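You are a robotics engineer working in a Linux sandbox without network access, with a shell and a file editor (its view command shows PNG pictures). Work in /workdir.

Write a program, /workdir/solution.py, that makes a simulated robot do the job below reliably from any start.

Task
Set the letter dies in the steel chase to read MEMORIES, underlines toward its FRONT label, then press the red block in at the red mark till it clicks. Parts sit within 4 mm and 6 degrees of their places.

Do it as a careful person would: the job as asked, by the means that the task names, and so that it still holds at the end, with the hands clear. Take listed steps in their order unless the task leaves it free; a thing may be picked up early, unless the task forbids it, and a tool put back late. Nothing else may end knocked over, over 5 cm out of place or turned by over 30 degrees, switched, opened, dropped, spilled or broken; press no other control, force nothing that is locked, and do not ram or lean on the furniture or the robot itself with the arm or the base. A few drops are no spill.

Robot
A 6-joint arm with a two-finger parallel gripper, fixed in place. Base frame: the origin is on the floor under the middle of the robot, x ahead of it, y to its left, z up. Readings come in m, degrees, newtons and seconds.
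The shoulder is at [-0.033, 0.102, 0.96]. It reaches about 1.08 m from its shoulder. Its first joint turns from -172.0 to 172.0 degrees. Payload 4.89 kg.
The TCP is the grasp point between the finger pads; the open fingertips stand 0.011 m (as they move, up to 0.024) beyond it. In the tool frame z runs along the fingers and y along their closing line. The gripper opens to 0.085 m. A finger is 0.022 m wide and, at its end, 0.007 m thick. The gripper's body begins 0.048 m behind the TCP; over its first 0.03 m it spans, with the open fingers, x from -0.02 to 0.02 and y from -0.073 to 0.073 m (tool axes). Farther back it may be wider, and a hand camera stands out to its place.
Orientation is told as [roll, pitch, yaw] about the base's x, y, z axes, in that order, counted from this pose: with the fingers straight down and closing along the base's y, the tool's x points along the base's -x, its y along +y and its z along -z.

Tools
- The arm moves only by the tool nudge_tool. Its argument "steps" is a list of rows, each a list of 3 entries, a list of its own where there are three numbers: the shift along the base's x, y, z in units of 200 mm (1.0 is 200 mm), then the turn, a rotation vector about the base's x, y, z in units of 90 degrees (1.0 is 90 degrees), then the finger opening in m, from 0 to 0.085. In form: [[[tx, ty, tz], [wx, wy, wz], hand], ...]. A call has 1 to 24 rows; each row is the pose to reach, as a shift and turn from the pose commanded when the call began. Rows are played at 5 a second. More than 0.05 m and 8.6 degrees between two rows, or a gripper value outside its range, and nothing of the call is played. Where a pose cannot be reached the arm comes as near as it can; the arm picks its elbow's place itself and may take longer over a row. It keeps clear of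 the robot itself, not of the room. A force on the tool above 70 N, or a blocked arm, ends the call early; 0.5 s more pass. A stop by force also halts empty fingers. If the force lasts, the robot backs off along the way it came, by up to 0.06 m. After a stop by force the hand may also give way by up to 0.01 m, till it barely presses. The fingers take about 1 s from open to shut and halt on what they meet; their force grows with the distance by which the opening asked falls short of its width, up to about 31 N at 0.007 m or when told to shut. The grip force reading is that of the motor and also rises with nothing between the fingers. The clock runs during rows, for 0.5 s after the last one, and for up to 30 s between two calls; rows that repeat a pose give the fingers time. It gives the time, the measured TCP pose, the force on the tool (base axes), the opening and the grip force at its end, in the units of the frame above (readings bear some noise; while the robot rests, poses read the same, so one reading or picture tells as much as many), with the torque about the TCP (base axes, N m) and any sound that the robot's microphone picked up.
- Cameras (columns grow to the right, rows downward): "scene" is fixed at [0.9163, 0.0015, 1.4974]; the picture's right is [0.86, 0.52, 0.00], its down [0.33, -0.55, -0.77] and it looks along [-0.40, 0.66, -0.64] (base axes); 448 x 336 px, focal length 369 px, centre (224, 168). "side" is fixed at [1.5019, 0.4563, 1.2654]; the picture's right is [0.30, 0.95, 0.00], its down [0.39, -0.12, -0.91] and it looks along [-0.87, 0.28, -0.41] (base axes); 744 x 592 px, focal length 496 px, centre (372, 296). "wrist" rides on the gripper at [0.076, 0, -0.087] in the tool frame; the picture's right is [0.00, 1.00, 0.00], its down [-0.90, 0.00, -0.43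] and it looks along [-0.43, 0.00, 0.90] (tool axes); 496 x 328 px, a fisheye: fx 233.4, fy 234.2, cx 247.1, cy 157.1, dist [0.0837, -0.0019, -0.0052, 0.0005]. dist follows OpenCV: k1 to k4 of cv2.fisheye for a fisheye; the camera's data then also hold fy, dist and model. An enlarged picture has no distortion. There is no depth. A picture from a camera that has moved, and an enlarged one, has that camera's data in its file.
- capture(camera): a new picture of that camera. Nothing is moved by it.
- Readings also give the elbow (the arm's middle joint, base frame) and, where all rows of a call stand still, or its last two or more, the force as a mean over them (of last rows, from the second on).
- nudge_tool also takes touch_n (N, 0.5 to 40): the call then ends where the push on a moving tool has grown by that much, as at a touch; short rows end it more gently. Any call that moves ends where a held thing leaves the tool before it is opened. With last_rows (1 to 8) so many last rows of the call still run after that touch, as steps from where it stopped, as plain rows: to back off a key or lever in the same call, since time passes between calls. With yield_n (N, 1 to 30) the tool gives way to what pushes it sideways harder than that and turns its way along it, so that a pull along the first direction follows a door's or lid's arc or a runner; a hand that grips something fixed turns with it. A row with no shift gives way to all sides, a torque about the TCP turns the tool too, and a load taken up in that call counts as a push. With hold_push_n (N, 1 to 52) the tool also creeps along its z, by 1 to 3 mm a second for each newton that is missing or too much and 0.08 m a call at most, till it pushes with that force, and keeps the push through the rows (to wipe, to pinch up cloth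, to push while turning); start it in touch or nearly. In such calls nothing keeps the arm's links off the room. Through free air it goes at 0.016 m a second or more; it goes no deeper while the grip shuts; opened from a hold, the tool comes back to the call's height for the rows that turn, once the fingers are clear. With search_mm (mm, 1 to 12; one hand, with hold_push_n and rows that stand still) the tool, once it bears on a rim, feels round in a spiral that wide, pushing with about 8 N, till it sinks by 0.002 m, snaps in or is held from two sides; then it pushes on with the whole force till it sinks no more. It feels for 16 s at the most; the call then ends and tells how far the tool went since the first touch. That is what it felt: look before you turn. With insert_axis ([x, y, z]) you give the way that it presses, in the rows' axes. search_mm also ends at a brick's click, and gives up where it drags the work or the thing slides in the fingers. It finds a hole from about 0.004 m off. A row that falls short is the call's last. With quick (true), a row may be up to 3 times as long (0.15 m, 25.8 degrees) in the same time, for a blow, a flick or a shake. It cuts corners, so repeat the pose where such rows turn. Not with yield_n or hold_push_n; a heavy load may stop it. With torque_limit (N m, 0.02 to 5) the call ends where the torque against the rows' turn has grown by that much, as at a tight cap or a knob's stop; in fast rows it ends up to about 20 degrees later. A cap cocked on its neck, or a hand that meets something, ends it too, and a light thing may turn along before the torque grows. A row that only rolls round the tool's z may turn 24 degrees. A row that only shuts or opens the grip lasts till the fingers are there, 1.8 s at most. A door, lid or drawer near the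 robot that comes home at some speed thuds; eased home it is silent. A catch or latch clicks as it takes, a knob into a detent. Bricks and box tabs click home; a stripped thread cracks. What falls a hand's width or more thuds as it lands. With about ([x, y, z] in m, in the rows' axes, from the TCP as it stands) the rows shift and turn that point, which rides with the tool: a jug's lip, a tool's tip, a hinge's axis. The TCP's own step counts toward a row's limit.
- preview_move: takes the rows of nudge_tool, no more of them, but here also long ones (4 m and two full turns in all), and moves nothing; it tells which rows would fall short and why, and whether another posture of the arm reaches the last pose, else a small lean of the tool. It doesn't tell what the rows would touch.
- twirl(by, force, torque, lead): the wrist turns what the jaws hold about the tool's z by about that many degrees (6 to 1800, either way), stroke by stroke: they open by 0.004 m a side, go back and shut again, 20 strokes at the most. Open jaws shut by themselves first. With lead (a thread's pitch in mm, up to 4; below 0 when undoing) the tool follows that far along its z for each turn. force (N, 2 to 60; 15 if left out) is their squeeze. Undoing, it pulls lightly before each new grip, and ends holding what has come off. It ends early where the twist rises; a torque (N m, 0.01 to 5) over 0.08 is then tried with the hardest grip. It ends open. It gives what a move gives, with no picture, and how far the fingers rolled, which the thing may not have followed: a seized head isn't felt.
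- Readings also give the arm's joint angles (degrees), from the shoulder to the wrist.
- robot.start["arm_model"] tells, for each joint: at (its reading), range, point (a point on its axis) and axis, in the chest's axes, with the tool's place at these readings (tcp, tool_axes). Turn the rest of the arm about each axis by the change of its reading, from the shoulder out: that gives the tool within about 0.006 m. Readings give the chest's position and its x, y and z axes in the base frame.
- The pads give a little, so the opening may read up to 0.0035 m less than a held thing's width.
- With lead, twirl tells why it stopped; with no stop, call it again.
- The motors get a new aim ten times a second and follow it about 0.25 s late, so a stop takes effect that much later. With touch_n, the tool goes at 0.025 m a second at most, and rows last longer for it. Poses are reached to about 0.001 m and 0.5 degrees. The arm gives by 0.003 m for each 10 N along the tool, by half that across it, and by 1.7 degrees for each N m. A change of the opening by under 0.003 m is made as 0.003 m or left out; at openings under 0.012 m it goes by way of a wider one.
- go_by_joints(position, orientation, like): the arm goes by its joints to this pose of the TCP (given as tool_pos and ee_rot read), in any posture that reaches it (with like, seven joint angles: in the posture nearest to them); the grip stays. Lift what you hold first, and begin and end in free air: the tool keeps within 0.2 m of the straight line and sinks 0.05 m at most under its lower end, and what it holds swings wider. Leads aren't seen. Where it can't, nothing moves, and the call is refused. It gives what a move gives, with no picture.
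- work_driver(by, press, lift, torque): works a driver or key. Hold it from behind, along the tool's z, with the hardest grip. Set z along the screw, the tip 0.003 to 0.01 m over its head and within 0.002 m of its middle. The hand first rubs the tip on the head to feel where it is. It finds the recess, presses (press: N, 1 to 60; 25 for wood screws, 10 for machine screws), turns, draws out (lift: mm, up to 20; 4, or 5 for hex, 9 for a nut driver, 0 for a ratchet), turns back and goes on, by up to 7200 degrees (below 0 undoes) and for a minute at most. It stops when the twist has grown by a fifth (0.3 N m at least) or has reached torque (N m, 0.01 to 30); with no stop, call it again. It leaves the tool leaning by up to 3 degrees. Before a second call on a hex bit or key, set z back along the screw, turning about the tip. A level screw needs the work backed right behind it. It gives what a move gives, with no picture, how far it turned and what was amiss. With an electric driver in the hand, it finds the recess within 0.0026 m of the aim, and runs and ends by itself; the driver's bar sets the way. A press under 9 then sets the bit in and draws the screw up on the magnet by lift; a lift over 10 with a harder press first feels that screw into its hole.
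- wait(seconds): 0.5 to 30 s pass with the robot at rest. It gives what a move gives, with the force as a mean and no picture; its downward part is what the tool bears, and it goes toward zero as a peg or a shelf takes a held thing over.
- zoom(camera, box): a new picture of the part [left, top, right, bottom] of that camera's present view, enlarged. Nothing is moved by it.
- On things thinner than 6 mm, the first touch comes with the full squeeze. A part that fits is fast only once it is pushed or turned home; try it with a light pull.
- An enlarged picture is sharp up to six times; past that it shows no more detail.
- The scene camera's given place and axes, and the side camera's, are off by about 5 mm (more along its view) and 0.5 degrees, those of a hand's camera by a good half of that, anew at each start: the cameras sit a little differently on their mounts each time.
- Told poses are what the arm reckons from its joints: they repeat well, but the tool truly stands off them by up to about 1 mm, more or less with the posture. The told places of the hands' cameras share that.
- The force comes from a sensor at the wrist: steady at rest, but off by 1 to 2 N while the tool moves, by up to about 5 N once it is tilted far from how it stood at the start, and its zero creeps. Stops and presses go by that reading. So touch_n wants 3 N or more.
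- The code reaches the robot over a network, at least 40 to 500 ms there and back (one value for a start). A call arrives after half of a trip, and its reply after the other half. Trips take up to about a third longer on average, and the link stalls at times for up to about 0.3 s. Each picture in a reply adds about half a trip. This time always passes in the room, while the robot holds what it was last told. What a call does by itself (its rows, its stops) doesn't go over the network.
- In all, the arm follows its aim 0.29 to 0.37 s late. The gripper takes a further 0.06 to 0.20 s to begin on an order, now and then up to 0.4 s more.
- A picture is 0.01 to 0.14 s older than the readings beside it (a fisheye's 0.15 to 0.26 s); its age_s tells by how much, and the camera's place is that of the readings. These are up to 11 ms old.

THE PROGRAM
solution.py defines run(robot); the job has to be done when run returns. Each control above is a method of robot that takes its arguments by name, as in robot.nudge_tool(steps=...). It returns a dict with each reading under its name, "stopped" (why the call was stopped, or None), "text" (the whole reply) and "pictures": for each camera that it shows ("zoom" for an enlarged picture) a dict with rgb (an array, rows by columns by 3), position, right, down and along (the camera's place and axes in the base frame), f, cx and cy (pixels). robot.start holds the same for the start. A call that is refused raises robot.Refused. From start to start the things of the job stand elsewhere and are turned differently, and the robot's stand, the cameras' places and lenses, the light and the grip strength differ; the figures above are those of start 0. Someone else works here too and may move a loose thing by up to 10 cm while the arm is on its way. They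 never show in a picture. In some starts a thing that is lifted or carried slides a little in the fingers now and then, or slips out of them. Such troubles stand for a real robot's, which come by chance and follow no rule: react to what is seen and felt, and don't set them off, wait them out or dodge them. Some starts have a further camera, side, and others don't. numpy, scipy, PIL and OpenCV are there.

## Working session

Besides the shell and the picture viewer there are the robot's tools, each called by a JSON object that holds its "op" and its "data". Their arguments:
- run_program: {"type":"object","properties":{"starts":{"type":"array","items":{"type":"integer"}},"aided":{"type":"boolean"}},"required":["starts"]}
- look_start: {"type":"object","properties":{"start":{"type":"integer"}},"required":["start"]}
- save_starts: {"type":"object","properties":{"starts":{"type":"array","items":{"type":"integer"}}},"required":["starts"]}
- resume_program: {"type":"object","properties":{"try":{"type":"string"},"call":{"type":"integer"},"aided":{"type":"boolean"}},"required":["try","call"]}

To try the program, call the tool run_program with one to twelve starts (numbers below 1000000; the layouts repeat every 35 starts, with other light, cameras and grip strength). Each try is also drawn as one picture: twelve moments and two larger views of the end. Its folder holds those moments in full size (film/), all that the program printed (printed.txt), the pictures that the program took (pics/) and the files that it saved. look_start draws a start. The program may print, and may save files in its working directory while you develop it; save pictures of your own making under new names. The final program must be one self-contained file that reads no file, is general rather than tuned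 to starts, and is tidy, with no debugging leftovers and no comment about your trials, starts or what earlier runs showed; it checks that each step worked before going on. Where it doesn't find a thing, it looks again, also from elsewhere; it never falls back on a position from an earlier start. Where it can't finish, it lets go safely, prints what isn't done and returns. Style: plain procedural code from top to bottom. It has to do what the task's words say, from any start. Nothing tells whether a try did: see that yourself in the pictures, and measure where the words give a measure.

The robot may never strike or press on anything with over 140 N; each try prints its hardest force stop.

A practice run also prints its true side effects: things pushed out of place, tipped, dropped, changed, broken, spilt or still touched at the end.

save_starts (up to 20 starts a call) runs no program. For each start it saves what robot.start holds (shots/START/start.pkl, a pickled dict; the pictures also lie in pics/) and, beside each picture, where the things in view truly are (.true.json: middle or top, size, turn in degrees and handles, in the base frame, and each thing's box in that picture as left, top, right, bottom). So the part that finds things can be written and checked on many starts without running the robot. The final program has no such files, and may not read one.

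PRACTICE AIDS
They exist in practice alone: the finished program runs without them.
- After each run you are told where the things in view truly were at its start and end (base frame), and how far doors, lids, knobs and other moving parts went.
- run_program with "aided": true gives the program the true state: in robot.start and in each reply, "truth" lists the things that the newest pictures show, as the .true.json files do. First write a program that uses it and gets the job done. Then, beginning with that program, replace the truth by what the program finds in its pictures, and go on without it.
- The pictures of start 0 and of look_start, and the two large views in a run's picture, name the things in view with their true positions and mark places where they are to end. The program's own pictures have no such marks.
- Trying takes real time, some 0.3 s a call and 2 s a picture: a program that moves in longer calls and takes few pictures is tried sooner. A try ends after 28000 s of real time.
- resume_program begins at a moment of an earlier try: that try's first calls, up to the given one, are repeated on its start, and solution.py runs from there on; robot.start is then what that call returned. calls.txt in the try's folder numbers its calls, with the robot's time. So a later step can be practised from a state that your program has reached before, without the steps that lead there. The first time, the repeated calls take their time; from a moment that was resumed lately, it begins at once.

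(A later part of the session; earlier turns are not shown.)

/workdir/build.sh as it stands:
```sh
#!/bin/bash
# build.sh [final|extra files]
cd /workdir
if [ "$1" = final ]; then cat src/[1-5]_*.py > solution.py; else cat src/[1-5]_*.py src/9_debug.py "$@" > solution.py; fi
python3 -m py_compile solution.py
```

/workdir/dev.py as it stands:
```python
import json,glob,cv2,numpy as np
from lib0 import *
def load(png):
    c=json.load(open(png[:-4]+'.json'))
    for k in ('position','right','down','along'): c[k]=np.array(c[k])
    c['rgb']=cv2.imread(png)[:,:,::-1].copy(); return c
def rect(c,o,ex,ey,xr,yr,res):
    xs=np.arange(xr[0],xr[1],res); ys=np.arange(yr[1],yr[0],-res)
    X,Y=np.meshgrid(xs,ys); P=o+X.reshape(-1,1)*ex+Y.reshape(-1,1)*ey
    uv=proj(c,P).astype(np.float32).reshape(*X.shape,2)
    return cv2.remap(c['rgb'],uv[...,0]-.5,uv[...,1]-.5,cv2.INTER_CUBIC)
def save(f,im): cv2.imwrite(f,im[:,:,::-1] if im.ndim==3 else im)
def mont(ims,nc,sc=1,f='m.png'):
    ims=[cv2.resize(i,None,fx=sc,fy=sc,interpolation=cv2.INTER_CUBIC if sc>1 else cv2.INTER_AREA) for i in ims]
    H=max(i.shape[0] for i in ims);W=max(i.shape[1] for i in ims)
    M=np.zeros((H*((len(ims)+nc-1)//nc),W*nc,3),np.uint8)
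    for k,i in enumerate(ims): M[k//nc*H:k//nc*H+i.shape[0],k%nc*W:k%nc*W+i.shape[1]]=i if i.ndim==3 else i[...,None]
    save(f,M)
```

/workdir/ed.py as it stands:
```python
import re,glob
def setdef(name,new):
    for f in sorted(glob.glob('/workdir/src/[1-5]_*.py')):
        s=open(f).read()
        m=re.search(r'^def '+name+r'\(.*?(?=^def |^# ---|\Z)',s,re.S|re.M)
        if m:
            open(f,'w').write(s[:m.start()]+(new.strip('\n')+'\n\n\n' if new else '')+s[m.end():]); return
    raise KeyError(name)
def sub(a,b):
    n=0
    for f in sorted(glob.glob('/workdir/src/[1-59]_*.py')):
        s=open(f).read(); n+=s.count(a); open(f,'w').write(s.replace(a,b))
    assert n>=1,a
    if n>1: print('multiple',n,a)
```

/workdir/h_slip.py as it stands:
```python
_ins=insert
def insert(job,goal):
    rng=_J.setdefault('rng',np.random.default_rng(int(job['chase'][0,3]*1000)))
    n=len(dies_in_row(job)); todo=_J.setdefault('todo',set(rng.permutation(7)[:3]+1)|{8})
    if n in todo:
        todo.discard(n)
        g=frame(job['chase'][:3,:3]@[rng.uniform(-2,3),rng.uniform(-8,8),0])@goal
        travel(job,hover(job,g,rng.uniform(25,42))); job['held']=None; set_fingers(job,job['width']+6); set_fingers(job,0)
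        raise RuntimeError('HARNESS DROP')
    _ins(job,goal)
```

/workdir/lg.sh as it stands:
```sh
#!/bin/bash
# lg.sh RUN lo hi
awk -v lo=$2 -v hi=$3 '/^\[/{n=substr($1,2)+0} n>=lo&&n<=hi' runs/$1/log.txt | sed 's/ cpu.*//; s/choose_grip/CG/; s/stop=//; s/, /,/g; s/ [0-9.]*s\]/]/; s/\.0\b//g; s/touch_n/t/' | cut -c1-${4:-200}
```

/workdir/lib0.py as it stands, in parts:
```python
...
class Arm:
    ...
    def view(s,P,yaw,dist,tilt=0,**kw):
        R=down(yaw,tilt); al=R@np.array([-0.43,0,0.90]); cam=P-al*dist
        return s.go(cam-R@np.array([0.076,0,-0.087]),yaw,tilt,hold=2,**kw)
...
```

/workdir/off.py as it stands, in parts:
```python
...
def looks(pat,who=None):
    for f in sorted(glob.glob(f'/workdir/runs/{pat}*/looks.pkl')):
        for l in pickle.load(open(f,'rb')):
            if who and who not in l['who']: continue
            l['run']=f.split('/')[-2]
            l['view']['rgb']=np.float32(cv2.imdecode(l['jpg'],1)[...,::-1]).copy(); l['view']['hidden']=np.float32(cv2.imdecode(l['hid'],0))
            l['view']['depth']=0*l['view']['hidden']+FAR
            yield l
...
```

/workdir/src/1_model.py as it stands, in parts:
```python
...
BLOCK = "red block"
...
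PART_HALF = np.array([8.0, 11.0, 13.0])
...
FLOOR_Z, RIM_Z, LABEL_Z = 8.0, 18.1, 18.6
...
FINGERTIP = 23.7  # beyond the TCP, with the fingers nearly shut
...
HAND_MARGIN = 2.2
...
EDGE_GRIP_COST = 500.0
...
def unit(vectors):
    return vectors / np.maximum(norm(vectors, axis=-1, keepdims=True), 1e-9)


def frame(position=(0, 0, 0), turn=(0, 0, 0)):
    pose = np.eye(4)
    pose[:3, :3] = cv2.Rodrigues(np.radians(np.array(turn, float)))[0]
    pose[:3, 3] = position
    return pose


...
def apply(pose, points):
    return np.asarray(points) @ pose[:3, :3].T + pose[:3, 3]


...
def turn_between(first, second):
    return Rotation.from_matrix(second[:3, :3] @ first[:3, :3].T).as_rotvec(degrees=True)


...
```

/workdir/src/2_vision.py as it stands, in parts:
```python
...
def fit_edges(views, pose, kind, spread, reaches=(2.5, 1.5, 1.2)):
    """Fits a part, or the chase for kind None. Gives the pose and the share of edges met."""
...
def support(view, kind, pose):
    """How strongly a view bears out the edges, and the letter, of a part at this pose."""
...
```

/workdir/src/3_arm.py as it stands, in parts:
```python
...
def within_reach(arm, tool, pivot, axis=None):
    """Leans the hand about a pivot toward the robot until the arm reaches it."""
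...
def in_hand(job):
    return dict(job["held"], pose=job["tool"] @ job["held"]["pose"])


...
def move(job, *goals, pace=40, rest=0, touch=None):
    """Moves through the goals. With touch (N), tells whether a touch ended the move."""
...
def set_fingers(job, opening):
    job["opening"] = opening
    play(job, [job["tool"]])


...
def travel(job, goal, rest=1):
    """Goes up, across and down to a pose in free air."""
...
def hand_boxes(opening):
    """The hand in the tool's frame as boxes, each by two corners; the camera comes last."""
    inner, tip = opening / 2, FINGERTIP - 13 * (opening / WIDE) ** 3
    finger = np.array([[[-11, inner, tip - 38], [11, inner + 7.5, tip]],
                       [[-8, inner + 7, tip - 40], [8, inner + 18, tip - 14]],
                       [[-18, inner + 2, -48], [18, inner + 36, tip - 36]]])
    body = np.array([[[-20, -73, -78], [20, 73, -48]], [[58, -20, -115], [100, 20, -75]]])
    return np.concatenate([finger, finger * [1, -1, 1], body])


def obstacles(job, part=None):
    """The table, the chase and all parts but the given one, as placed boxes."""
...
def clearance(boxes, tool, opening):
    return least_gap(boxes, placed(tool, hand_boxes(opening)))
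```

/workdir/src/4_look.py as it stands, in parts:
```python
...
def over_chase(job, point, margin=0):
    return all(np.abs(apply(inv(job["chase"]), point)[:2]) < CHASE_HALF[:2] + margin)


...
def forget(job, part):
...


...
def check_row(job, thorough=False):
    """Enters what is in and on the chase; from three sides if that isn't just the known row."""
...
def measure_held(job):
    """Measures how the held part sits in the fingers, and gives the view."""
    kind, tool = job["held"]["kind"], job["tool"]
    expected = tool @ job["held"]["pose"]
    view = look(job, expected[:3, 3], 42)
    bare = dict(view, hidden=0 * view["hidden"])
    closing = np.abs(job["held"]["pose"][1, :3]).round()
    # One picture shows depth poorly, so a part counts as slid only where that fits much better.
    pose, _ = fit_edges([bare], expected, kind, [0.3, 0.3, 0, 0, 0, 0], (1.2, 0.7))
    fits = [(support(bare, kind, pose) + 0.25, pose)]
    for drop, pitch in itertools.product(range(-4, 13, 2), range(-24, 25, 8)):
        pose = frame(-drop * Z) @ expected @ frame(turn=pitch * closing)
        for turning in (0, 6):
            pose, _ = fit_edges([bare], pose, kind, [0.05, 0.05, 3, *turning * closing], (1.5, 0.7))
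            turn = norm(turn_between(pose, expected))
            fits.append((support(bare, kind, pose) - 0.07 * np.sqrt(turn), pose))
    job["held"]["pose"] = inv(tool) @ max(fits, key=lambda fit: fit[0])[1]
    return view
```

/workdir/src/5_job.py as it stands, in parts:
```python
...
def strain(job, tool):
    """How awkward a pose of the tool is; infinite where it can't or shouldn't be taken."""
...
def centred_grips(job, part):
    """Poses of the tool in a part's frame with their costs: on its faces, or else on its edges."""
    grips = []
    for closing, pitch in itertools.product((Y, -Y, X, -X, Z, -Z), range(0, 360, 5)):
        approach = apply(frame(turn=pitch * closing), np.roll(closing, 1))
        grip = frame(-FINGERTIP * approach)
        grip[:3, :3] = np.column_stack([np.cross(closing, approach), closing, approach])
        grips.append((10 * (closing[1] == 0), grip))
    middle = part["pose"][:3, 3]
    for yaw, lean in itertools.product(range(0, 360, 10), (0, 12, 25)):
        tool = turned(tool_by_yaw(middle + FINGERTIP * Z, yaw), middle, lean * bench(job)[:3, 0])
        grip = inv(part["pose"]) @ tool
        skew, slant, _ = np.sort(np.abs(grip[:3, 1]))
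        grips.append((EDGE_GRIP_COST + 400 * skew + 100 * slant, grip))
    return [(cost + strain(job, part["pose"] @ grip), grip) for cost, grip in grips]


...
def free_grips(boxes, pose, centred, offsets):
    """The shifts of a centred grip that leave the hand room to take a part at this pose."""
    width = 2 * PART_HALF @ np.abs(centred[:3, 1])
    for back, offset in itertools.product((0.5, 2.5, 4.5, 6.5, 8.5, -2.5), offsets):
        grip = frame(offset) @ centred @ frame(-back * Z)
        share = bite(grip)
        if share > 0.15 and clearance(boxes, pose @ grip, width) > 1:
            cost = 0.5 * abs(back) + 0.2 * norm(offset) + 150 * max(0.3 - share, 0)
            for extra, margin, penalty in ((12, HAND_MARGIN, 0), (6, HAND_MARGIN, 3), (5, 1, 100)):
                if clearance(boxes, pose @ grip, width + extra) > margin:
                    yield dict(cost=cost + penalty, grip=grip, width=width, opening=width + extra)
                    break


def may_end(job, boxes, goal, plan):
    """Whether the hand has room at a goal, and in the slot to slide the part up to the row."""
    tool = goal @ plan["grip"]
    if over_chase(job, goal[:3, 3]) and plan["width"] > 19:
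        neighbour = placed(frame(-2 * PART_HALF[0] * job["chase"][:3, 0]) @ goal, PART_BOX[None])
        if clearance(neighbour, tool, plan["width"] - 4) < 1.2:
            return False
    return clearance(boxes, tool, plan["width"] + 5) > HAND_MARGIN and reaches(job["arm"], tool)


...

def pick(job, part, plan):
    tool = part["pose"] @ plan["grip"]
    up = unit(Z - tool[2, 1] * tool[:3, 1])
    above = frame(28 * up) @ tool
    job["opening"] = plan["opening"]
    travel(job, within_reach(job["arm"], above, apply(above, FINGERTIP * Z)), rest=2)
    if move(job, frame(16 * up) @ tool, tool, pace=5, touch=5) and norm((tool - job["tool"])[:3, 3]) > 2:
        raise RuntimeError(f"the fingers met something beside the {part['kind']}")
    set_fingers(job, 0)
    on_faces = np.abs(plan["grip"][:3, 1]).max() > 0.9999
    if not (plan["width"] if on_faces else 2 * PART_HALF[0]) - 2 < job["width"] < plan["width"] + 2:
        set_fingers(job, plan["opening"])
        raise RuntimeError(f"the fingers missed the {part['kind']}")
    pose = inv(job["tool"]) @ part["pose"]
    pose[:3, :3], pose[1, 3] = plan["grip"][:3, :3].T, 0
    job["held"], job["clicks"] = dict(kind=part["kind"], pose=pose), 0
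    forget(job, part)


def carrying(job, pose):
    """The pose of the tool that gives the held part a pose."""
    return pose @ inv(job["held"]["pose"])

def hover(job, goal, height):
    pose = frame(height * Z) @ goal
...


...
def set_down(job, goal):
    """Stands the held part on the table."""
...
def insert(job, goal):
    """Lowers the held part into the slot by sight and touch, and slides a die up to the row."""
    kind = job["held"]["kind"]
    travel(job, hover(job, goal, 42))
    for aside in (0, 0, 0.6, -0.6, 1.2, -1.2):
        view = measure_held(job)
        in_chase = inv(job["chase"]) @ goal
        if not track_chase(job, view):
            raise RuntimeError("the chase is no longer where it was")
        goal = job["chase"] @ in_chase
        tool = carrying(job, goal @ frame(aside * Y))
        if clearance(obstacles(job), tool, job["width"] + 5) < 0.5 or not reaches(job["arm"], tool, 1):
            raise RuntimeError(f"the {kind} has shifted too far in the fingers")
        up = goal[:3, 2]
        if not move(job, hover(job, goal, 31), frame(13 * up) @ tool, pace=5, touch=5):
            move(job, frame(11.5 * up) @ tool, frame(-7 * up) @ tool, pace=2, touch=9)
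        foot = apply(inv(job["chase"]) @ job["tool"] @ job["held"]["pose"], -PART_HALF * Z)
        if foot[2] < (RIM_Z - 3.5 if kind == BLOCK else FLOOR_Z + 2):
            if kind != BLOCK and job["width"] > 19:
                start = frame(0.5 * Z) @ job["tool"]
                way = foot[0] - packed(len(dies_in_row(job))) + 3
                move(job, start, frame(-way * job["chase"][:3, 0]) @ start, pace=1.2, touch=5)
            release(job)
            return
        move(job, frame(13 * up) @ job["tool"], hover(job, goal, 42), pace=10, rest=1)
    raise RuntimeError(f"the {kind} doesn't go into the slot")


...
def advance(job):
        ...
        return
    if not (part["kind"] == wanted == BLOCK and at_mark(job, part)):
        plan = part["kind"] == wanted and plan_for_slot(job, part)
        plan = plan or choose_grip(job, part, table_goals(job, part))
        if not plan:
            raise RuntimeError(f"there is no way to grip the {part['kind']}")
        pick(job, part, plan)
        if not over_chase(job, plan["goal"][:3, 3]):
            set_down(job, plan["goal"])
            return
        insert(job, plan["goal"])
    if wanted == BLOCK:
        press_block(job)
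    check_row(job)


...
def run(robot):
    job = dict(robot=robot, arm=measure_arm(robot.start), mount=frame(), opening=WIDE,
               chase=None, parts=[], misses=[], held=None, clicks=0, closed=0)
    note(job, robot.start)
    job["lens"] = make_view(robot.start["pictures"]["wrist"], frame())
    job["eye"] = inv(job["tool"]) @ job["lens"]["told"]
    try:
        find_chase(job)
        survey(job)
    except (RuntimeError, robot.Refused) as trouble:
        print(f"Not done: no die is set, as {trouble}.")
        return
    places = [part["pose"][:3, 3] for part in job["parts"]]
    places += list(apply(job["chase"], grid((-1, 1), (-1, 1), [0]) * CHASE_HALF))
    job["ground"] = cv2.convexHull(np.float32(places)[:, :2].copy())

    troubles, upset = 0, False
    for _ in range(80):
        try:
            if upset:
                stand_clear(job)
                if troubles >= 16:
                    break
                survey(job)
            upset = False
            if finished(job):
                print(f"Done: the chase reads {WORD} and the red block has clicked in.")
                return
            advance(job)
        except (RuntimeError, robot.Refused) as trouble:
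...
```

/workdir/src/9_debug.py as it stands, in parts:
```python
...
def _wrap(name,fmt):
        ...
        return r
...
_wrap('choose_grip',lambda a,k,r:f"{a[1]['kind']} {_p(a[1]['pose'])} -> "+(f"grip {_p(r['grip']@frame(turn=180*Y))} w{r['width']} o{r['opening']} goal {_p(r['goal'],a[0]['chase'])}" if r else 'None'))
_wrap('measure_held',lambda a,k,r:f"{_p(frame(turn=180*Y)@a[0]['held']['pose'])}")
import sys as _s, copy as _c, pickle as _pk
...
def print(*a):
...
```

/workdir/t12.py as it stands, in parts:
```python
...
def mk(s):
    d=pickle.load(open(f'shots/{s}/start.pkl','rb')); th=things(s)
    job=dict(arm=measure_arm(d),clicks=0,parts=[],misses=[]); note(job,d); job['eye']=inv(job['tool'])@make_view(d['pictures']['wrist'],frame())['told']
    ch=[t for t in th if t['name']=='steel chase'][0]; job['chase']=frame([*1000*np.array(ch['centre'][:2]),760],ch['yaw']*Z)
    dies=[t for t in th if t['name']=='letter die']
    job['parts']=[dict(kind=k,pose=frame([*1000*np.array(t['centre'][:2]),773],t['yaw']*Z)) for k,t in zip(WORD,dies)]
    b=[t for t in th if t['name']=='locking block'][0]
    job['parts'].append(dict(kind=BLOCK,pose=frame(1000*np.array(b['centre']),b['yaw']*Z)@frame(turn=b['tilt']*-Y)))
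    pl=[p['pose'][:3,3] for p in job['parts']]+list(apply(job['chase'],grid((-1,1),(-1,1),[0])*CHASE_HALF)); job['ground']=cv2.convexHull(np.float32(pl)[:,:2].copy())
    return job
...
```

```bash
cd /workdir && ./lg.sh 012_start13 262 285 | grep "survey\|inspect_s"; ./lg.sh 012_start2 378 387 | grep -v "survey\|search_solid"; cat > t14.py <<'E'
exec(open('off.py').read())
for l in looks('012','measure_held'):
    job=l['job']; kind,tool=job['held']['kind'],job['tool']; expected=tool@job['held']['pose']; view=l['view']
    if l['run']=='012_start2' and (290<l['n']<306 or 390<l['n']<410): continue
    bare = dict(view, hidden=0 * view["hidden"]); closing = np.abs(job["held"]["pose"][1, :3]).round()
    p0, _ = fit_edges([bare], expected, kind, [0.3, 0.3, 0, 0, 0, 0], (1.2, 0.7)); s0=support(bare, kind, p0); fits=[]
    for drop, pitch in itertools.product(range(-4, 13, 2), range(-24, 25, 8)):
        pose = frame(-drop * Z) @ expected @ frame(turn=pitch * closing)
        for turning in (0, 6):
            pose, _ = fit_edges([bare], pose, kind, [0.05, 0.05, 3, *turning * closing], (1.5, 0.7))
            turn = norm(turn_between(pose, expected))
            fits.append((support(bare, kind, pose) - 0.07 * np.sqrt(turn), pose))
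    s1,p1=max(fits,key=lambda f:f[0])
    d0,d1=(inv(expected)@p0)[:3,3],(inv(expected)@p1)[:3,3]
    if abs(d0[0])>.6 or abs(d0[1])>.8 or s1>s0+.05: print(l['run'][9:],l['n'],kind,round(s0,2),np.round(d0,1),round(s1,2),np.round(d1,1),round(norm(turn_between(p1,expected))))
E
python3 t14.py
```

```text
[272] survey [('red block',[908,418],0)]
[278] inspect_solid red block [197.2,-64.6,8] [-151,90,0]
[380] check_row [('R','[-0.9,0.3,21] [0,0,0]'),('I','[15.2,-0.3,21] [0,0,0.3]')] row 6
[380] CG E [722.8,388.8,774.1] [0,0,30] -> grip [4.5,0,24.2] [0,-0,0] w22 o34 goal [33.4,0,21] [0,0,0]
[382] CG E [723.4,388.5,774.1] [0,0,29.5] -> grip [4.5,0,24.2] [0,-0,0] w22 o34 goal [33.4,0,21] [0,0,0]
[384] play {'t': 5} False tool [3.2,-75.1,37.2] [0.1,0.1,58.1] F [0.8,-0.1,0.6]
[387] measure_held [-6.5,-0.5,-24.2] [-0,0,-0]
0 89 fallen die 2.37 [-0.1  0.4 -0. ] 2.46 [-0.  -0.4 -3.5] 0
0 171 fallen die 2.52 [-0.7 -0.1 -0. ] 2.49 [-0.5  0.   0.5] 0
13 112 fallen die 2.85 [0.7 0.8 0. ] 2.92 [0.1 0.2 0.3] 0
13 130 fallen die 2.35 [-0.1  0.9  0. ] 2.28 [-0.1  0.7  0.2] 0
13 231 fallen die 2.3 [ 0.   1.6 -0. ] 2.54 [ 0.2 -0.1 -1.7] 8
13 283 red block 2.64 [ 0.7 -0.8  0. ] 2.62 [-0.  -0.1  0.4] 0
13 371 red block 2.55 [0.7 0.2 0. ] 2.54 [ 0.   0.1 -1. ] 0
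14 66 E 3.36 [ 0.3 -0.2 -0. ] 3.58 [ 0.2 -0.1  0.5] 0
14 92 M 3.49 [0.4 0.1 0. ] 3.66 [ 0.4 -0.1  0.7] 2
14 508 I 3.45 [0.2 0.1 0. ] 3.59 [ 0.2 -0.2  0.6] 3
2 129 fallen die 2.33 [ 0.4 -1.1  0. ] 2.46 [ 0.2 -0.3  1.5] 0
2 165 fallen die 2.53 [ 0.6  0.1 -0. ] 2.49 [0.4 0.  0.2] 2
2 357 R 3.34 [-0.8  0.5  0. ] 3.14 [-0.4  0.5  0.4] 1
2 372 I 3.4 [-0.7  0.1  0. ] 3.37 [-0.2  0.1  0.5] 0
2 387 E 3.15 [-1.2 -0.5  0. ] 3.33 [ 0.2 -0.7 -2.6] 1
2 496 red block 2.26 [-0.6 -0.2  0. ] 2.3 [ 0.  -0.3 -0.5] 0
```

```bash
cd /workdir && cat > e4.py <<'E'
from ed import *
sub('''    fits = [(support(bare, kind, pose) + 0.25, pose)]''','''    askew = abs((pose - expected)[:3, 3] @ tool[:3, 0])
    fits = [(support(bare, kind, pose) + 0.3 - 0.22 * askew, pose)]''')
sub('''                       [[-8, inner + 7, tip - 40], [8, inner + 18, tip - 14]],''','''                       [[-8, inner + 7, tip - 40], [8, inner + 13.3, tip - 5.5]],''')
sub('clearance(boxes, tool, plan["width"] + 5) > HAND_MARGIN','clearance(boxes, tool, plan["width"]) > HAND_MARGIN')
sub('clearance(obstacles(job), tool, job["width"] + 5) < 0.5','clearance(obstacles(job), tool, job["width"]) < 0.5')
sub('''        if not move(job, hover(job, goal, 31), frame(13 * up) @ tool, pace=5, touch=5):
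            move(job, frame(11.5 * up) @ tool, frame(-7 * up) @ tool, pace=2, touch=9)
        foot = apply(inv(job["chase"]) @ job["tool"] @ job["held"]["pose"], -PART_HALF * Z)
        if foot[2] < (RIM_Z - 3.5 if kind == BLOCK else FLOOR_Z + 2):
''','''        if not move(job, hover(job, goal, 31), frame(13 * up) @ tool, pace=5, touch=5):
            move(job, frame(11.5 * up) @ tool, frame(-7 * up) @ tool, pace=2, touch=9)
        foot = apply(inv(job["chase"]) @ in_hand(job)["pose"], -PART_HALF * Z)
        if foot[2] > RIM_Z + 10:
            raise RuntimeError(f"the {kind} met something above the slot")
        if foot[2] < RIM_Z - 3.5:
''')
sub('''    return [(cost + strain(job, part["pose"] @ grip), grip) for cost, grip in grips]
''','''    failed = [inv(part["pose"]) @ tool for tool in job["failed grips"]
              if norm(apply(tool, FINGERTIP * Z) - middle) < 18]
    return [(cost + strain(job, part["pose"] @ grip)
             + 200 * sum(abs(grip[:3, 1] @ other[:3, 1]) > 0.98 for other in failed), grip)
            for cost, grip in grips]
''')
sub('''        if share > 0.15 and clearance(boxes, pose @ grip, width) > 1:
            cost = 0.5 * abs(back) + 0.2 * norm(offset) + 150 * max(0.3 - share, 0)
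''','''        if share > 0.05 and clearance(boxes, pose @ grip, width) > 1:
            cost = 0.5 * abs(back) + 0.2 * norm(offset)
            cost += np.interp(share, (0.1, 0.15, 0.3), (EDGE_GRIP_COST, 25, 0))
''')
setdef('pick','''
def pick(job, part, plan):
    tool = part["pose"] @ plan["grip"]
    up = unit(Z - tool[2, 1] * tool[:3, 1])
    above = frame(28 * up) @ tool
    job["opening"] = plan["opening"]
    travel(job, within_reach(job["arm"], above, apply(above, FINGERTIP * Z)), rest=2)
    touched = move(job, frame(16 * up) @ tool, tool, pace=5, touch=5)
    if touched and (job["tool"] - tool)[2, 3] > 2:
        job["failed grips"].append(tool)
        raise RuntimeError(f"the fingers met something beside the {part['kind']}")
    set_fingers(job, 0)
    on_faces = np.abs(plan["grip"][:3, 1]).max() > 0.9999
    if job["width"] < 14 or on_faces and abs(job["width"] - plan["width"]) > 2:
        job["failed grips"].append(tool)
        set_fingers(job, plan["opening"])
        raise RuntimeError(f"the fingers missed the {part['kind']}")
    pose = inv(job["tool"]) @ part["pose"]
    pose[:3, :3], pose[1, 3] = plan["grip"][:3, :3].T, 0
    job["held"], job["clicks"] = dict(kind=part["kind"], pose=pose), 0
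    forget(job, part)
''')
sub('''            set_down(job, plan["goal"])
            return
''','''            set_down(job, plan["goal"])
            if over_chase(job, part["pose"][:3, 3], 15):
                check_row(job)
            return
''')
sub('''chase=None, parts=[], misses=[], held=None, clicks=0, closed=0)''','''chase=None, parts=[], misses=[], failed_grips=[], held=None, clicks=0, closed=0)''')
sub('job["failed grips"]','job["failed_grips"]')
sub('cost + strain(job, part["pose"] @ grip)','cost + 1.2 * strain(job, part["pose"] @ grip)')
sub('troubles >= 16','troubles >= 24')
sub('for _ in range(80):','for _ in range(120):')
sub("_wrap('measure_held'","_wrap('set_fingers',lambda a,k,r:a[1]==0 and f\"{a[0]['width']:.1f}\")\n_wrap('measure_held'")
E
python3 e4.py; python3 t13.py; python3 t12.py | awk '/n[0-9]|L|tt/'; ./build.sh h_slip.py
```

```text
multiple 3 job["failed grips"]Traceback (most recent call last):
  File "/workdir/t13.py", line 28, in <module>
    part['pose']=p; t=time.time(); r=route(job,part,WORD[n]); T=max(T,time.time()-t)
                                     ~~~~~^^^^^^^^^^^^^^^^^^
  File "<string>", line 23, in route
  File "<string>", line 1100, in choose_grip
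  File "<string>", line 1056, in centred_grips
KeyError: 'failed_grips'
Traceback (most recent call last):
  File "/workdir/t12.py", line 31, in <module>
    o.append(route(job,job['parts'][i],None))
             ~~~~~^^^^^^^^^^^^^^^^^^^^^^^^^^
  File "/workdir/t12.py", line 19, in route
    r=part['kind']!=UNREAD and plan_for_slot(job,part)
                               ~~~~~~~~~~~~~^^^^^^^^^^
  File "<string>", line 1321, in plan_for_slot
  File "<string>", line 1100, in choose_grip
  File "<string>", line 1056, in centred_grips
KeyError: 'failed_grips'
```

```bash
cd /workdir && sed -i 's/misses=\[\])/misses=[],failed_grips=[])/' t12.py; python3 t13.py; python3 t12.py | awk '/n[0-9]|L|tt/'
```

```text
tilt 33 NONE [54.2, 0.3, 21.0] [-90.0, -61.4, 90.0]
tilt 14 NONE [-48.2, 0.8, 25.0] [-47.0, 0.0, 0.0]
tilt {'tt': 6, 'NONE': 2, 'et': 8, 'ett': 4, 't': 2, 'e': 1, 'ttt': 1} 3
tilt {'ttt': 3, 'e': 2, 'et': 7, 'tt': 3, 't': 1, 'ett': 8} 4
1 n W W W W W10L1 W W5 tW5 2s
3 W W W W W W W W1L1 W10 1s
5 W W W W W W W W ttW 2s
11 n20 n20 n20 n15 n15 n15 tn15 n15 ttW13L9 3s
13 W W5 W W W W5 W10 n10 tW10L2 2s
14 n20 n20 n20 tn20 n20 n20 n20 n20 tW16L16 4s
19 W W W W5 W1L1 W10 W5L1 W10L1 tW10L2 2s
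21 W10 n5 W5 W W W W W W 1s
22 W W W W W W W W ttW 2s
25 n5 W1L1 W1L1 W1L1 W5L1 W10L1 W10L1 n5 W10L3 2s
32 W W W W W W W W ttW 2s
33 W W W W W W W W W16L6 2s
```

{"op": "run_program", "data": {"starts": [0,14,11,25], "aided": true}}

```text
start 0: the program ran to its end; ended at 960 s after 413 calls; force stops 0; side effects: none; picture: runs/013_start0/film.png
truly, at the start (base frame, m): steel chase middle [0.673, 0.569, 0.769], turned -37.0 degrees; letter die middle [0.707, 0.433, 0.773], turned 34.0 degrees; letter die middle [0.746, 0.469, 0.773], turned -48.0 degrees; letter die middle [0.48, 0.497, 0.773], turned -54.0 degrees; letter die middle [0.644, 0.424, 0.773], turned 130.0 degrees; letter die middle [0.601, 0.492, 0.773], turned -63.0 degrees; letter die middle [0.742, 0.386, 0.773], turned -119.0 degrees; letter die middle [0.511, 0.527, 0.773], turned 142.0 degrees; letter die middle [0.53, 0.69, 0.773], turned -19.0 degrees; locking block middle [0.829, 0.437, 0.773], turned -40.0 degrees
truly, at the end (base frame, m): steel chase middle [0.673, 0.569, 0.769], turned -37.0 degrees; letter die middle [0.62, 0.608, 0.781], turned -37.0 degrees; letter die middle [0.697, 0.55, 0.781], turned -37.0 degrees; letter die middle [0.646, 0.589, 0.781], turned -37.0 degrees; letter die middle [0.659, 0.579, 0.781], turned -37.0 degrees; letter die middle [0.672, 0.569, 0.781], turned -37.0 degrees; letter die middle [0.685, 0.56, 0.781], turned -37.0 degrees; letter die middle [0.633, 0.598, 0.781], turned -37.0 degrees; letter die middle [0.71, 0.54, 0.781], turned -37.0 degrees; locking block middle [0.725, 0.53, 0.781], turned -38.0 degrees; card tag middle [0.861, 0.808, 0.761], turned -39.0 degrees; card tag middle [0.913, 0.753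, 0.761], turned -45.0 degrees; window frame middle [0.499, 0.859, 0.761], turned -46.0 degrees; card tag middle [0.97, 0.705, 0.761], turned -40.0 degrees; tulle piece middle [0.782, 0.894, 0.763], its own corners [[0.71, 0.897, 0.76], [0.795, 0.83, 0.76], [0.851, 0.89, 0.76], [0.767, 0.957, 0.76]], 100% lying open; window backing middle [0.573, 0.938, 0.761], turned -41.0 degrees
truly, parts that move: large tulle bow knot turns from 0 (shut) to 188 (open) degrees: 0 at the start, 0 to 0 on the way, 0 at the end; album cover turns from 0 (shut) to 255 (open) degrees: 24.8 at the start, 24.8 to 24.8 on the way, 24.8 at the end; striped album page turns from 0 (shut) to 255 (open) degrees: 9.3 at the start, 9.3 to 9.3 on the way, 9.3 at the end; flowered album page turns from 0 (shut) to 255 (open) degrees: 9.6 at the start, 9.6 to 9.6 on the way, 9.6 at the end; dotted album page turns from 0 (shut) to 255 (open) degrees: 2.8 at the start, 2.8 to 2.8 on the way, 2.8 at the end
44 Looking again, as HARNESS DROP.
117 Looking again, as HARNESS DROP.
247 Looking again, as HARNESS DROP.
338 Looking again, as HARNESS DROP.
406    TEXT 406 heard: snap
413 Done: the chase reads MEMORIES and the red block has clicked in.

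start 14: the program ran to its end; ended at 1774 s after 833 calls; force stops 0; side effects: none; picture: runs/013_start14/film.png
truly, at the start (base frame, m): steel chase middle [0.786, 0.649, 0.769], turned -48.0 degrees; letter die middle [0.771, 0.439, 0.773], turned -47.0 degrees; letter die middle [0.743, 0.584, 0.773], turned -103.0 degrees; letter die middle [0.658, 0.605, 0.773], turned -46.0 degrees; letter die middle [0.692, 0.652, 0.773], turned 79.0 degrees; letter die middle [0.561, 0.612, 0.773], turned 115.0 degrees; letter die middle [0.651, 0.48, 0.773], turned -135.0 degrees; letter die middle [0.628, 0.541, 0.773], turned 56.0 degrees; letter die middle [0.579, 0.663, 0.773], turned 4.0 degrees; locking block middle [0.726, 0.487, 0.768], turned 71.0 degrees
truly, at the end (base frame, m): steel chase middle [0.786, 0.649, 0.769], turned -48.0 degrees; letter die middle [0.764, 0.673, 0.781], turned -48.0 degrees; letter die middle [0.753, 0.685, 0.781], turned -48.0 degrees; letter die middle [0.743, 0.697, 0.781], turned -48.0 degrees; letter die middle [0.775, 0.662, 0.781], turned -48.0 degrees; letter die middle [0.786, 0.65, 0.781], turned -48.0 degrees; letter die middle [0.879, 0.684, 0.768], turned 41.0 degrees; letter die middle [0.628, 0.541, 0.773], turned 56.0 degrees; letter die middle [0.579, 0.663, 0.773], turned 4.0 degrees; locking block middle [0.726, 0.487, 0.768], turned 71.0 degrees; card tag middle [1.016, 0.808, 0.761], turned -52.0 degrees; card tag middle [1.067, 0.753, 0.761], turned -47.0 degrees; card tag middle [0.972, 0.87, 0.761], turned -46.0 degrees; tulle piece middle [0.904, 0.965, 0.763], its own corners [[0.834, 0.977, 0.76], [0.909, 0.9, 0.76], [0.972, 0.952, 0.76], [0.898, 1.029, 0.76]], 100%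 lying open; large tulle bow middle [1.155, 0.462, 0.956], its own corners [[1.185, 0.413, 0.947], [1.146, 0.471, 0.978], [1.134, 0.482, 0.924], [1.126, 0.507, 0.932]], 33% lying open; card tag middle [1.172, 0.475, 0.825], turned -60.0 degrees
truly, parts that move: album cover turns from 0 (shut) to 255 (open) degrees: 24.8 at the start, 24.8 to 24.8 on the way, 24.8 at the end; striped album page turns from 0 (shut) to 255 (open) degrees: 9.3 at the start, 9.3 to 9.3 on the way, 9.3 at the end; flowered album page turns from 0 (shut) to 255 (open) degrees: 9.6 at the start, 9.6 to 9.6 on the way, 9.6 at the end
69 Looking again, as HARNESS DROP.
190    TEXT 190 stopped in row 4: the held thing left the tool; the commanded pose is now the measured one
190 Looking again, as a part has slipped out of the fingers.
262 Looking again, as HARNESS DROP.
303    TEXT 303 stopped in row 5: the held thing left the tool; the commanded pose is now the measured one
303 Looking again, as a part has slipped out of the fingers.
338    TEXT 338 stopped in row 10: the held thing left the tool; the commanded pose is now the measured one
338 Looking again, as a part has slipped out of the fingers.
364 Looking again, as a place is out of reach.
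390 Looking again, as a place is out of reach.
416 Looking again, as a place is out of reach.
442 Looking again, as a place is out of reach.
468 Looking again, as a place is out of reach.
494 Looking again, as a place is out of reach.
520 Looking again, as a place is out of reach.
546 Looking again, as a place is out of reach.
572 Looking again, as a place is out of reach.
598 Looking again, as a place is out of reach.
624 Looking again, as a place is out of reach.
650 Looking again, as a place is out of reach.
676 Looking again, as a place is out of reach.
702 Looking again, as a place is out of reach.
728 Looking again, as a place is out of reach.
754 Looking again, as a place is out of reach.
780 Looking again, as a place is out of reach.
806 Looking again, as a place is out of reach.
832 Looking again, as a place is out of reach.
833 Not done: 5 of 8 dies are set, and they aren't locked.

start 11: the program ran to its end; ended at 1860 s after 848 calls; force stops 0; side effects: none; picture: runs/013_start11/film.png
truly, at the start (base frame, m): steel chase middle [0.795, 0.627, 0.769], turned -64.0 degrees; letter die middle [0.721, 0.481, 0.773], turned -7.0 degrees; letter die middle [0.717, 0.564, 0.773], turned -97.0 degrees; letter die middle [0.569, 0.647, 0.773], turned -114.0 degrees; letter die middle [0.681, 0.595, 0.773], turned 48.0 degrees; letter die middle [0.661, 0.552, 0.773], turned -76.0 degrees; letter die middle [0.799, 0.408, 0.773], turned -112.0 degrees; letter die middle [0.775, 0.495, 0.773], turned 143.0 degrees; letter die middle [0.633, 0.651, 0.773], turned -21.0 degrees; locking block middle [0.838, 0.439, 0.768], turned -132.0 degrees
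truly, at the end (base frame, m): steel chase middle [0.795, 0.627, 0.769], turned -64.0 degrees; letter die middle [0.781, 0.656, 0.781], turned -65.0 degrees; letter die middle [0.774, 0.67, 0.781], turned -65.0 degrees; letter die middle [0.767, 0.685, 0.781], turned -64.0 degrees; letter die middle [0.791, 0.636, 0.783], turned -65.0 degrees; letter die middle [0.661, 0.552, 0.773], turned -76.0 degrees; letter die middle [0.799, 0.408, 0.773], turned -112.0 degrees; letter die middle [0.775, 0.495, 0.773], turned 143.0 degrees; letter die middle [0.633, 0.651, 0.773], turned -21.0 degrees; locking block middle [0.838, 0.439, 0.768], turned -132.0 degrees; card tag middle [1.03, 0.814, 0.761], turned -48.0 degrees; card tag middle [0.981, 0.872, 0.761], turned -42.0 degrees; card tag middle [1.085, 0.763, 0.761], turned -43.0 degrees; window frame middle [0.623, 0.942, 0.761], turned -49.0 degrees; tulle piece middle [0.907, 0.962, 0.763], its own corners [[0.836, 0.969, 0.76], [0.917, 0.897, 0.76], [0.976, 0.954, 0.76], [0.895, 1.025, 0.76]], 100% lying open; window backing middle [0.701, 1.017, 0.761], turned -44.0 degrees
185 Looking again, as the M met something above the slot.
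297 Looking again, as HARNESS DROP.
343 Looking again, as the fingers missed the fallen die.
427 Looking again, as there is no way to grip the fallen die.
448 Looking again, as there is no way to grip the fallen die.
469 Looking again, as there is no way to grip the fallen die.
490 Looking again, as there is no way to grip the fallen die.
511 Looking again, as there is no way to grip the fallen die.
532 Looking again, as there is no way to grip the fallen die.
553 Looking again, as there is no way to grip the fallen die.
574 Looking again, as there is no way to grip the fallen die.
595 Looking again, as there is no way to grip the fallen die.
616 Looking again, as there is no way to grip the fallen die.
637 Looking again, as there is no way to grip the fallen die.
658 Looking again, as there is no way to grip the fallen die.
679 Looking again, as there is no way to grip the fallen die.
700 Looking again, as there is no way to grip the fallen die.
721 Looking again, as there is no way to grip the fallen die.
742 Looking again, as there is no way to grip the fallen die.
763 Looking again, as there is no way to grip the fallen die.
784 Looking again, as there is no way to grip the fallen die.
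805 Looking again, as there is no way to grip the fallen die.
826 Looking again, as there is no way to grip the fallen die.
847 Looking again, as there is no way to grip the fallen die.
848 Not done: 4 of 8 dies are set, and they aren't locked.

start 25: the program ran to its end; ended at 1278 s after 568 calls; force stops 0; side effects: none; picture: runs/013_start25/film.png
truly, at the start (base frame, m): steel chase middle [0.753, 0.594, 0.769], turned -42.0 degrees; letter die middle [0.715, 0.486, 0.773], turned -30.0 degrees; letter die middle [0.637, 0.567, 0.773], turned -24.0 degrees; letter die middle [0.532, 0.53, 0.773], turned -37.0 degrees; letter die middle [0.701, 0.54, 0.773], turned 61.0 degrees; letter die middle [0.57, 0.646, 0.773], turned -25.0 degrees; letter die middle [0.677, 0.431, 0.773], turned -111.0 degrees; letter die middle [0.6, 0.607, 0.773], turned 83.0 degrees; letter die middle [0.62, 0.67, 0.773], turned -21.0 degrees; locking block middle [0.842, 0.459, 0.773], turned -80.0 degrees
truly, at the end (base frame, m): steel chase middle [0.753, 0.594, 0.769], turned -42.0 degrees; letter die middle [0.705, 0.638, 0.781], turned -42.0 degrees; letter die middle [0.622, 0.534, 0.773], turned 136.0 degrees; letter die middle [0.733, 0.611, 0.781], turned 48.0 degrees; letter die middle [0.701, 0.54, 0.773], turned 61.0 degrees; letter die middle [0.57, 0.646, 0.773], turned -25.0 degrees; letter die middle [0.677, 0.431, 0.773], turned -111.0 degrees; letter die middle [0.717, 0.627, 0.781], turned -42.0 degrees; letter die middle [0.62, 0.67, 0.773], turned -21.0 degrees; locking block middle [0.842, 0.459, 0.773], turned -80.0 degrees; card tag middle [0.976, 0.762, 0.761], turned -53.0 degrees; card tag middle [0.932, 0.824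, 0.761], turned -47.0 degrees; card tag middle [1.026, 0.706, 0.761], turned -48.0 degrees; tulle piece middle [0.865, 0.92, 0.763], its own corners [[0.795, 0.933, 0.76], [0.869, 0.855, 0.76], [0.933, 0.906, 0.76], [0.859, 0.984, 0.76]], 100% lying open; window frame middle [0.581, 0.924, 0.761], turned -54.0 degrees; window backing middle [0.664, 0.992, 0.761], turned -49.0 degrees
truly, parts that move: album cover turns from 0 (shut) to 255 (open) degrees: 24.8 at the start, 24.8 to 24.8 on the way, 24.8 at the end
49 Looking again, as HARNESS DROP.
105 Looking again, as HARNESS DROP.
126 Looking again, as there is no way to grip the fallen die.
147 Looking again, as there is no way to grip the fallen die.
168 Looking again, as there is no way to grip the fallen die.
189 Looking again, as there is no way to grip the fallen die.
210 Looking again, as there is no way to grip the fallen die.
231 Looking again, as there is no way to grip the fallen die.
252 Looking again, as there is no way to grip the fallen die.
273 Looking again, as there is no way to grip the fallen die.
294 Looking again, as there is no way to grip the fallen die.
315 Looking again, as there is no way to grip the fallen die.
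336 Looking again, as there is no way to grip the fallen die.
357 Looking again, as there is no way to grip the fallen die.
378 Looking again, as there is no way to grip the fallen die.
399 Looking again, as there is no way to grip the fallen die.
420 Looking again, as there is no way to grip the fallen die.
441 Looking again, as there is no way to grip the fallen die.
462 Looking again, as there is no way to grip the fallen die.
483 Looking again, as there is no way to grip the fallen die.
504 Looking again, as there is no way to grip the fallen die.
525 Looking again, as there is no way to grip the fallen die.
546 Looking again, as there is no way to grip the fallen die.
567 Looking again, as there is no way to grip the fallen die.
568 Not done: 2 of 8 dies are set, and they aren't locked.
```

```bash
cd /workdir && cat build.sh && cat lg.sh && wc -l src/*.py && ls
```

```text
#!/bin/bash
# build.sh [final|extra files]
cd /workdir
if [ "$1" = final ]; then cat src/[1-5]_*.py > solution.py; else cat src/[1-5]_*.py src/9_debug.py "$@" > solution.py; fi
python3 -m py_compile solution.py
#!/bin/bash
# lg.sh RUN lo hi
awk -v lo=$2 -v hi=$3 '/^\[/{n=substr($1,2)+0} n>=lo&&n<=hi' runs/$1/log.txt | sed 's/ cpu.*//; s/choose_grip/CG/; s/stop=//; s/, /,/g; s/ [0-9.]*s\]/]/; s/\.0\b//g; s/touch_n/t/' | cut -c1-${4:-200}
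  200 src/1_model.py
  352 src/2_vision.py
  153 src/3_arm.py
  320 src/4_look.py
  379 src/5_job.py
   68 src/9_debug.py
 1472 total
__pycache__
backup_010.py
body.py
build.sh
dev.py
e1.py
e2.py
e3.py
e4.py
ed.py
fits.pkl
h_drop.py
h_slip.py
lg.sh
lib0.py
m.jpg
m.png
m2.jpg
m2.png
meas.py
meas2.py
meas3.py
meas_lib.py
mont.py
new1.py
off.py
pics
runs
shots
show.py
solids.pkl
solution.py
src
src_010
start0
t1.py
t10.py
t11.py
t12.py
t13.py
t14.py
t2.py
t3.py
t4.py
t5.py
t6.py
t7.py
t7b.py
t8.py
t9.py
tab.py
x0.npy
```

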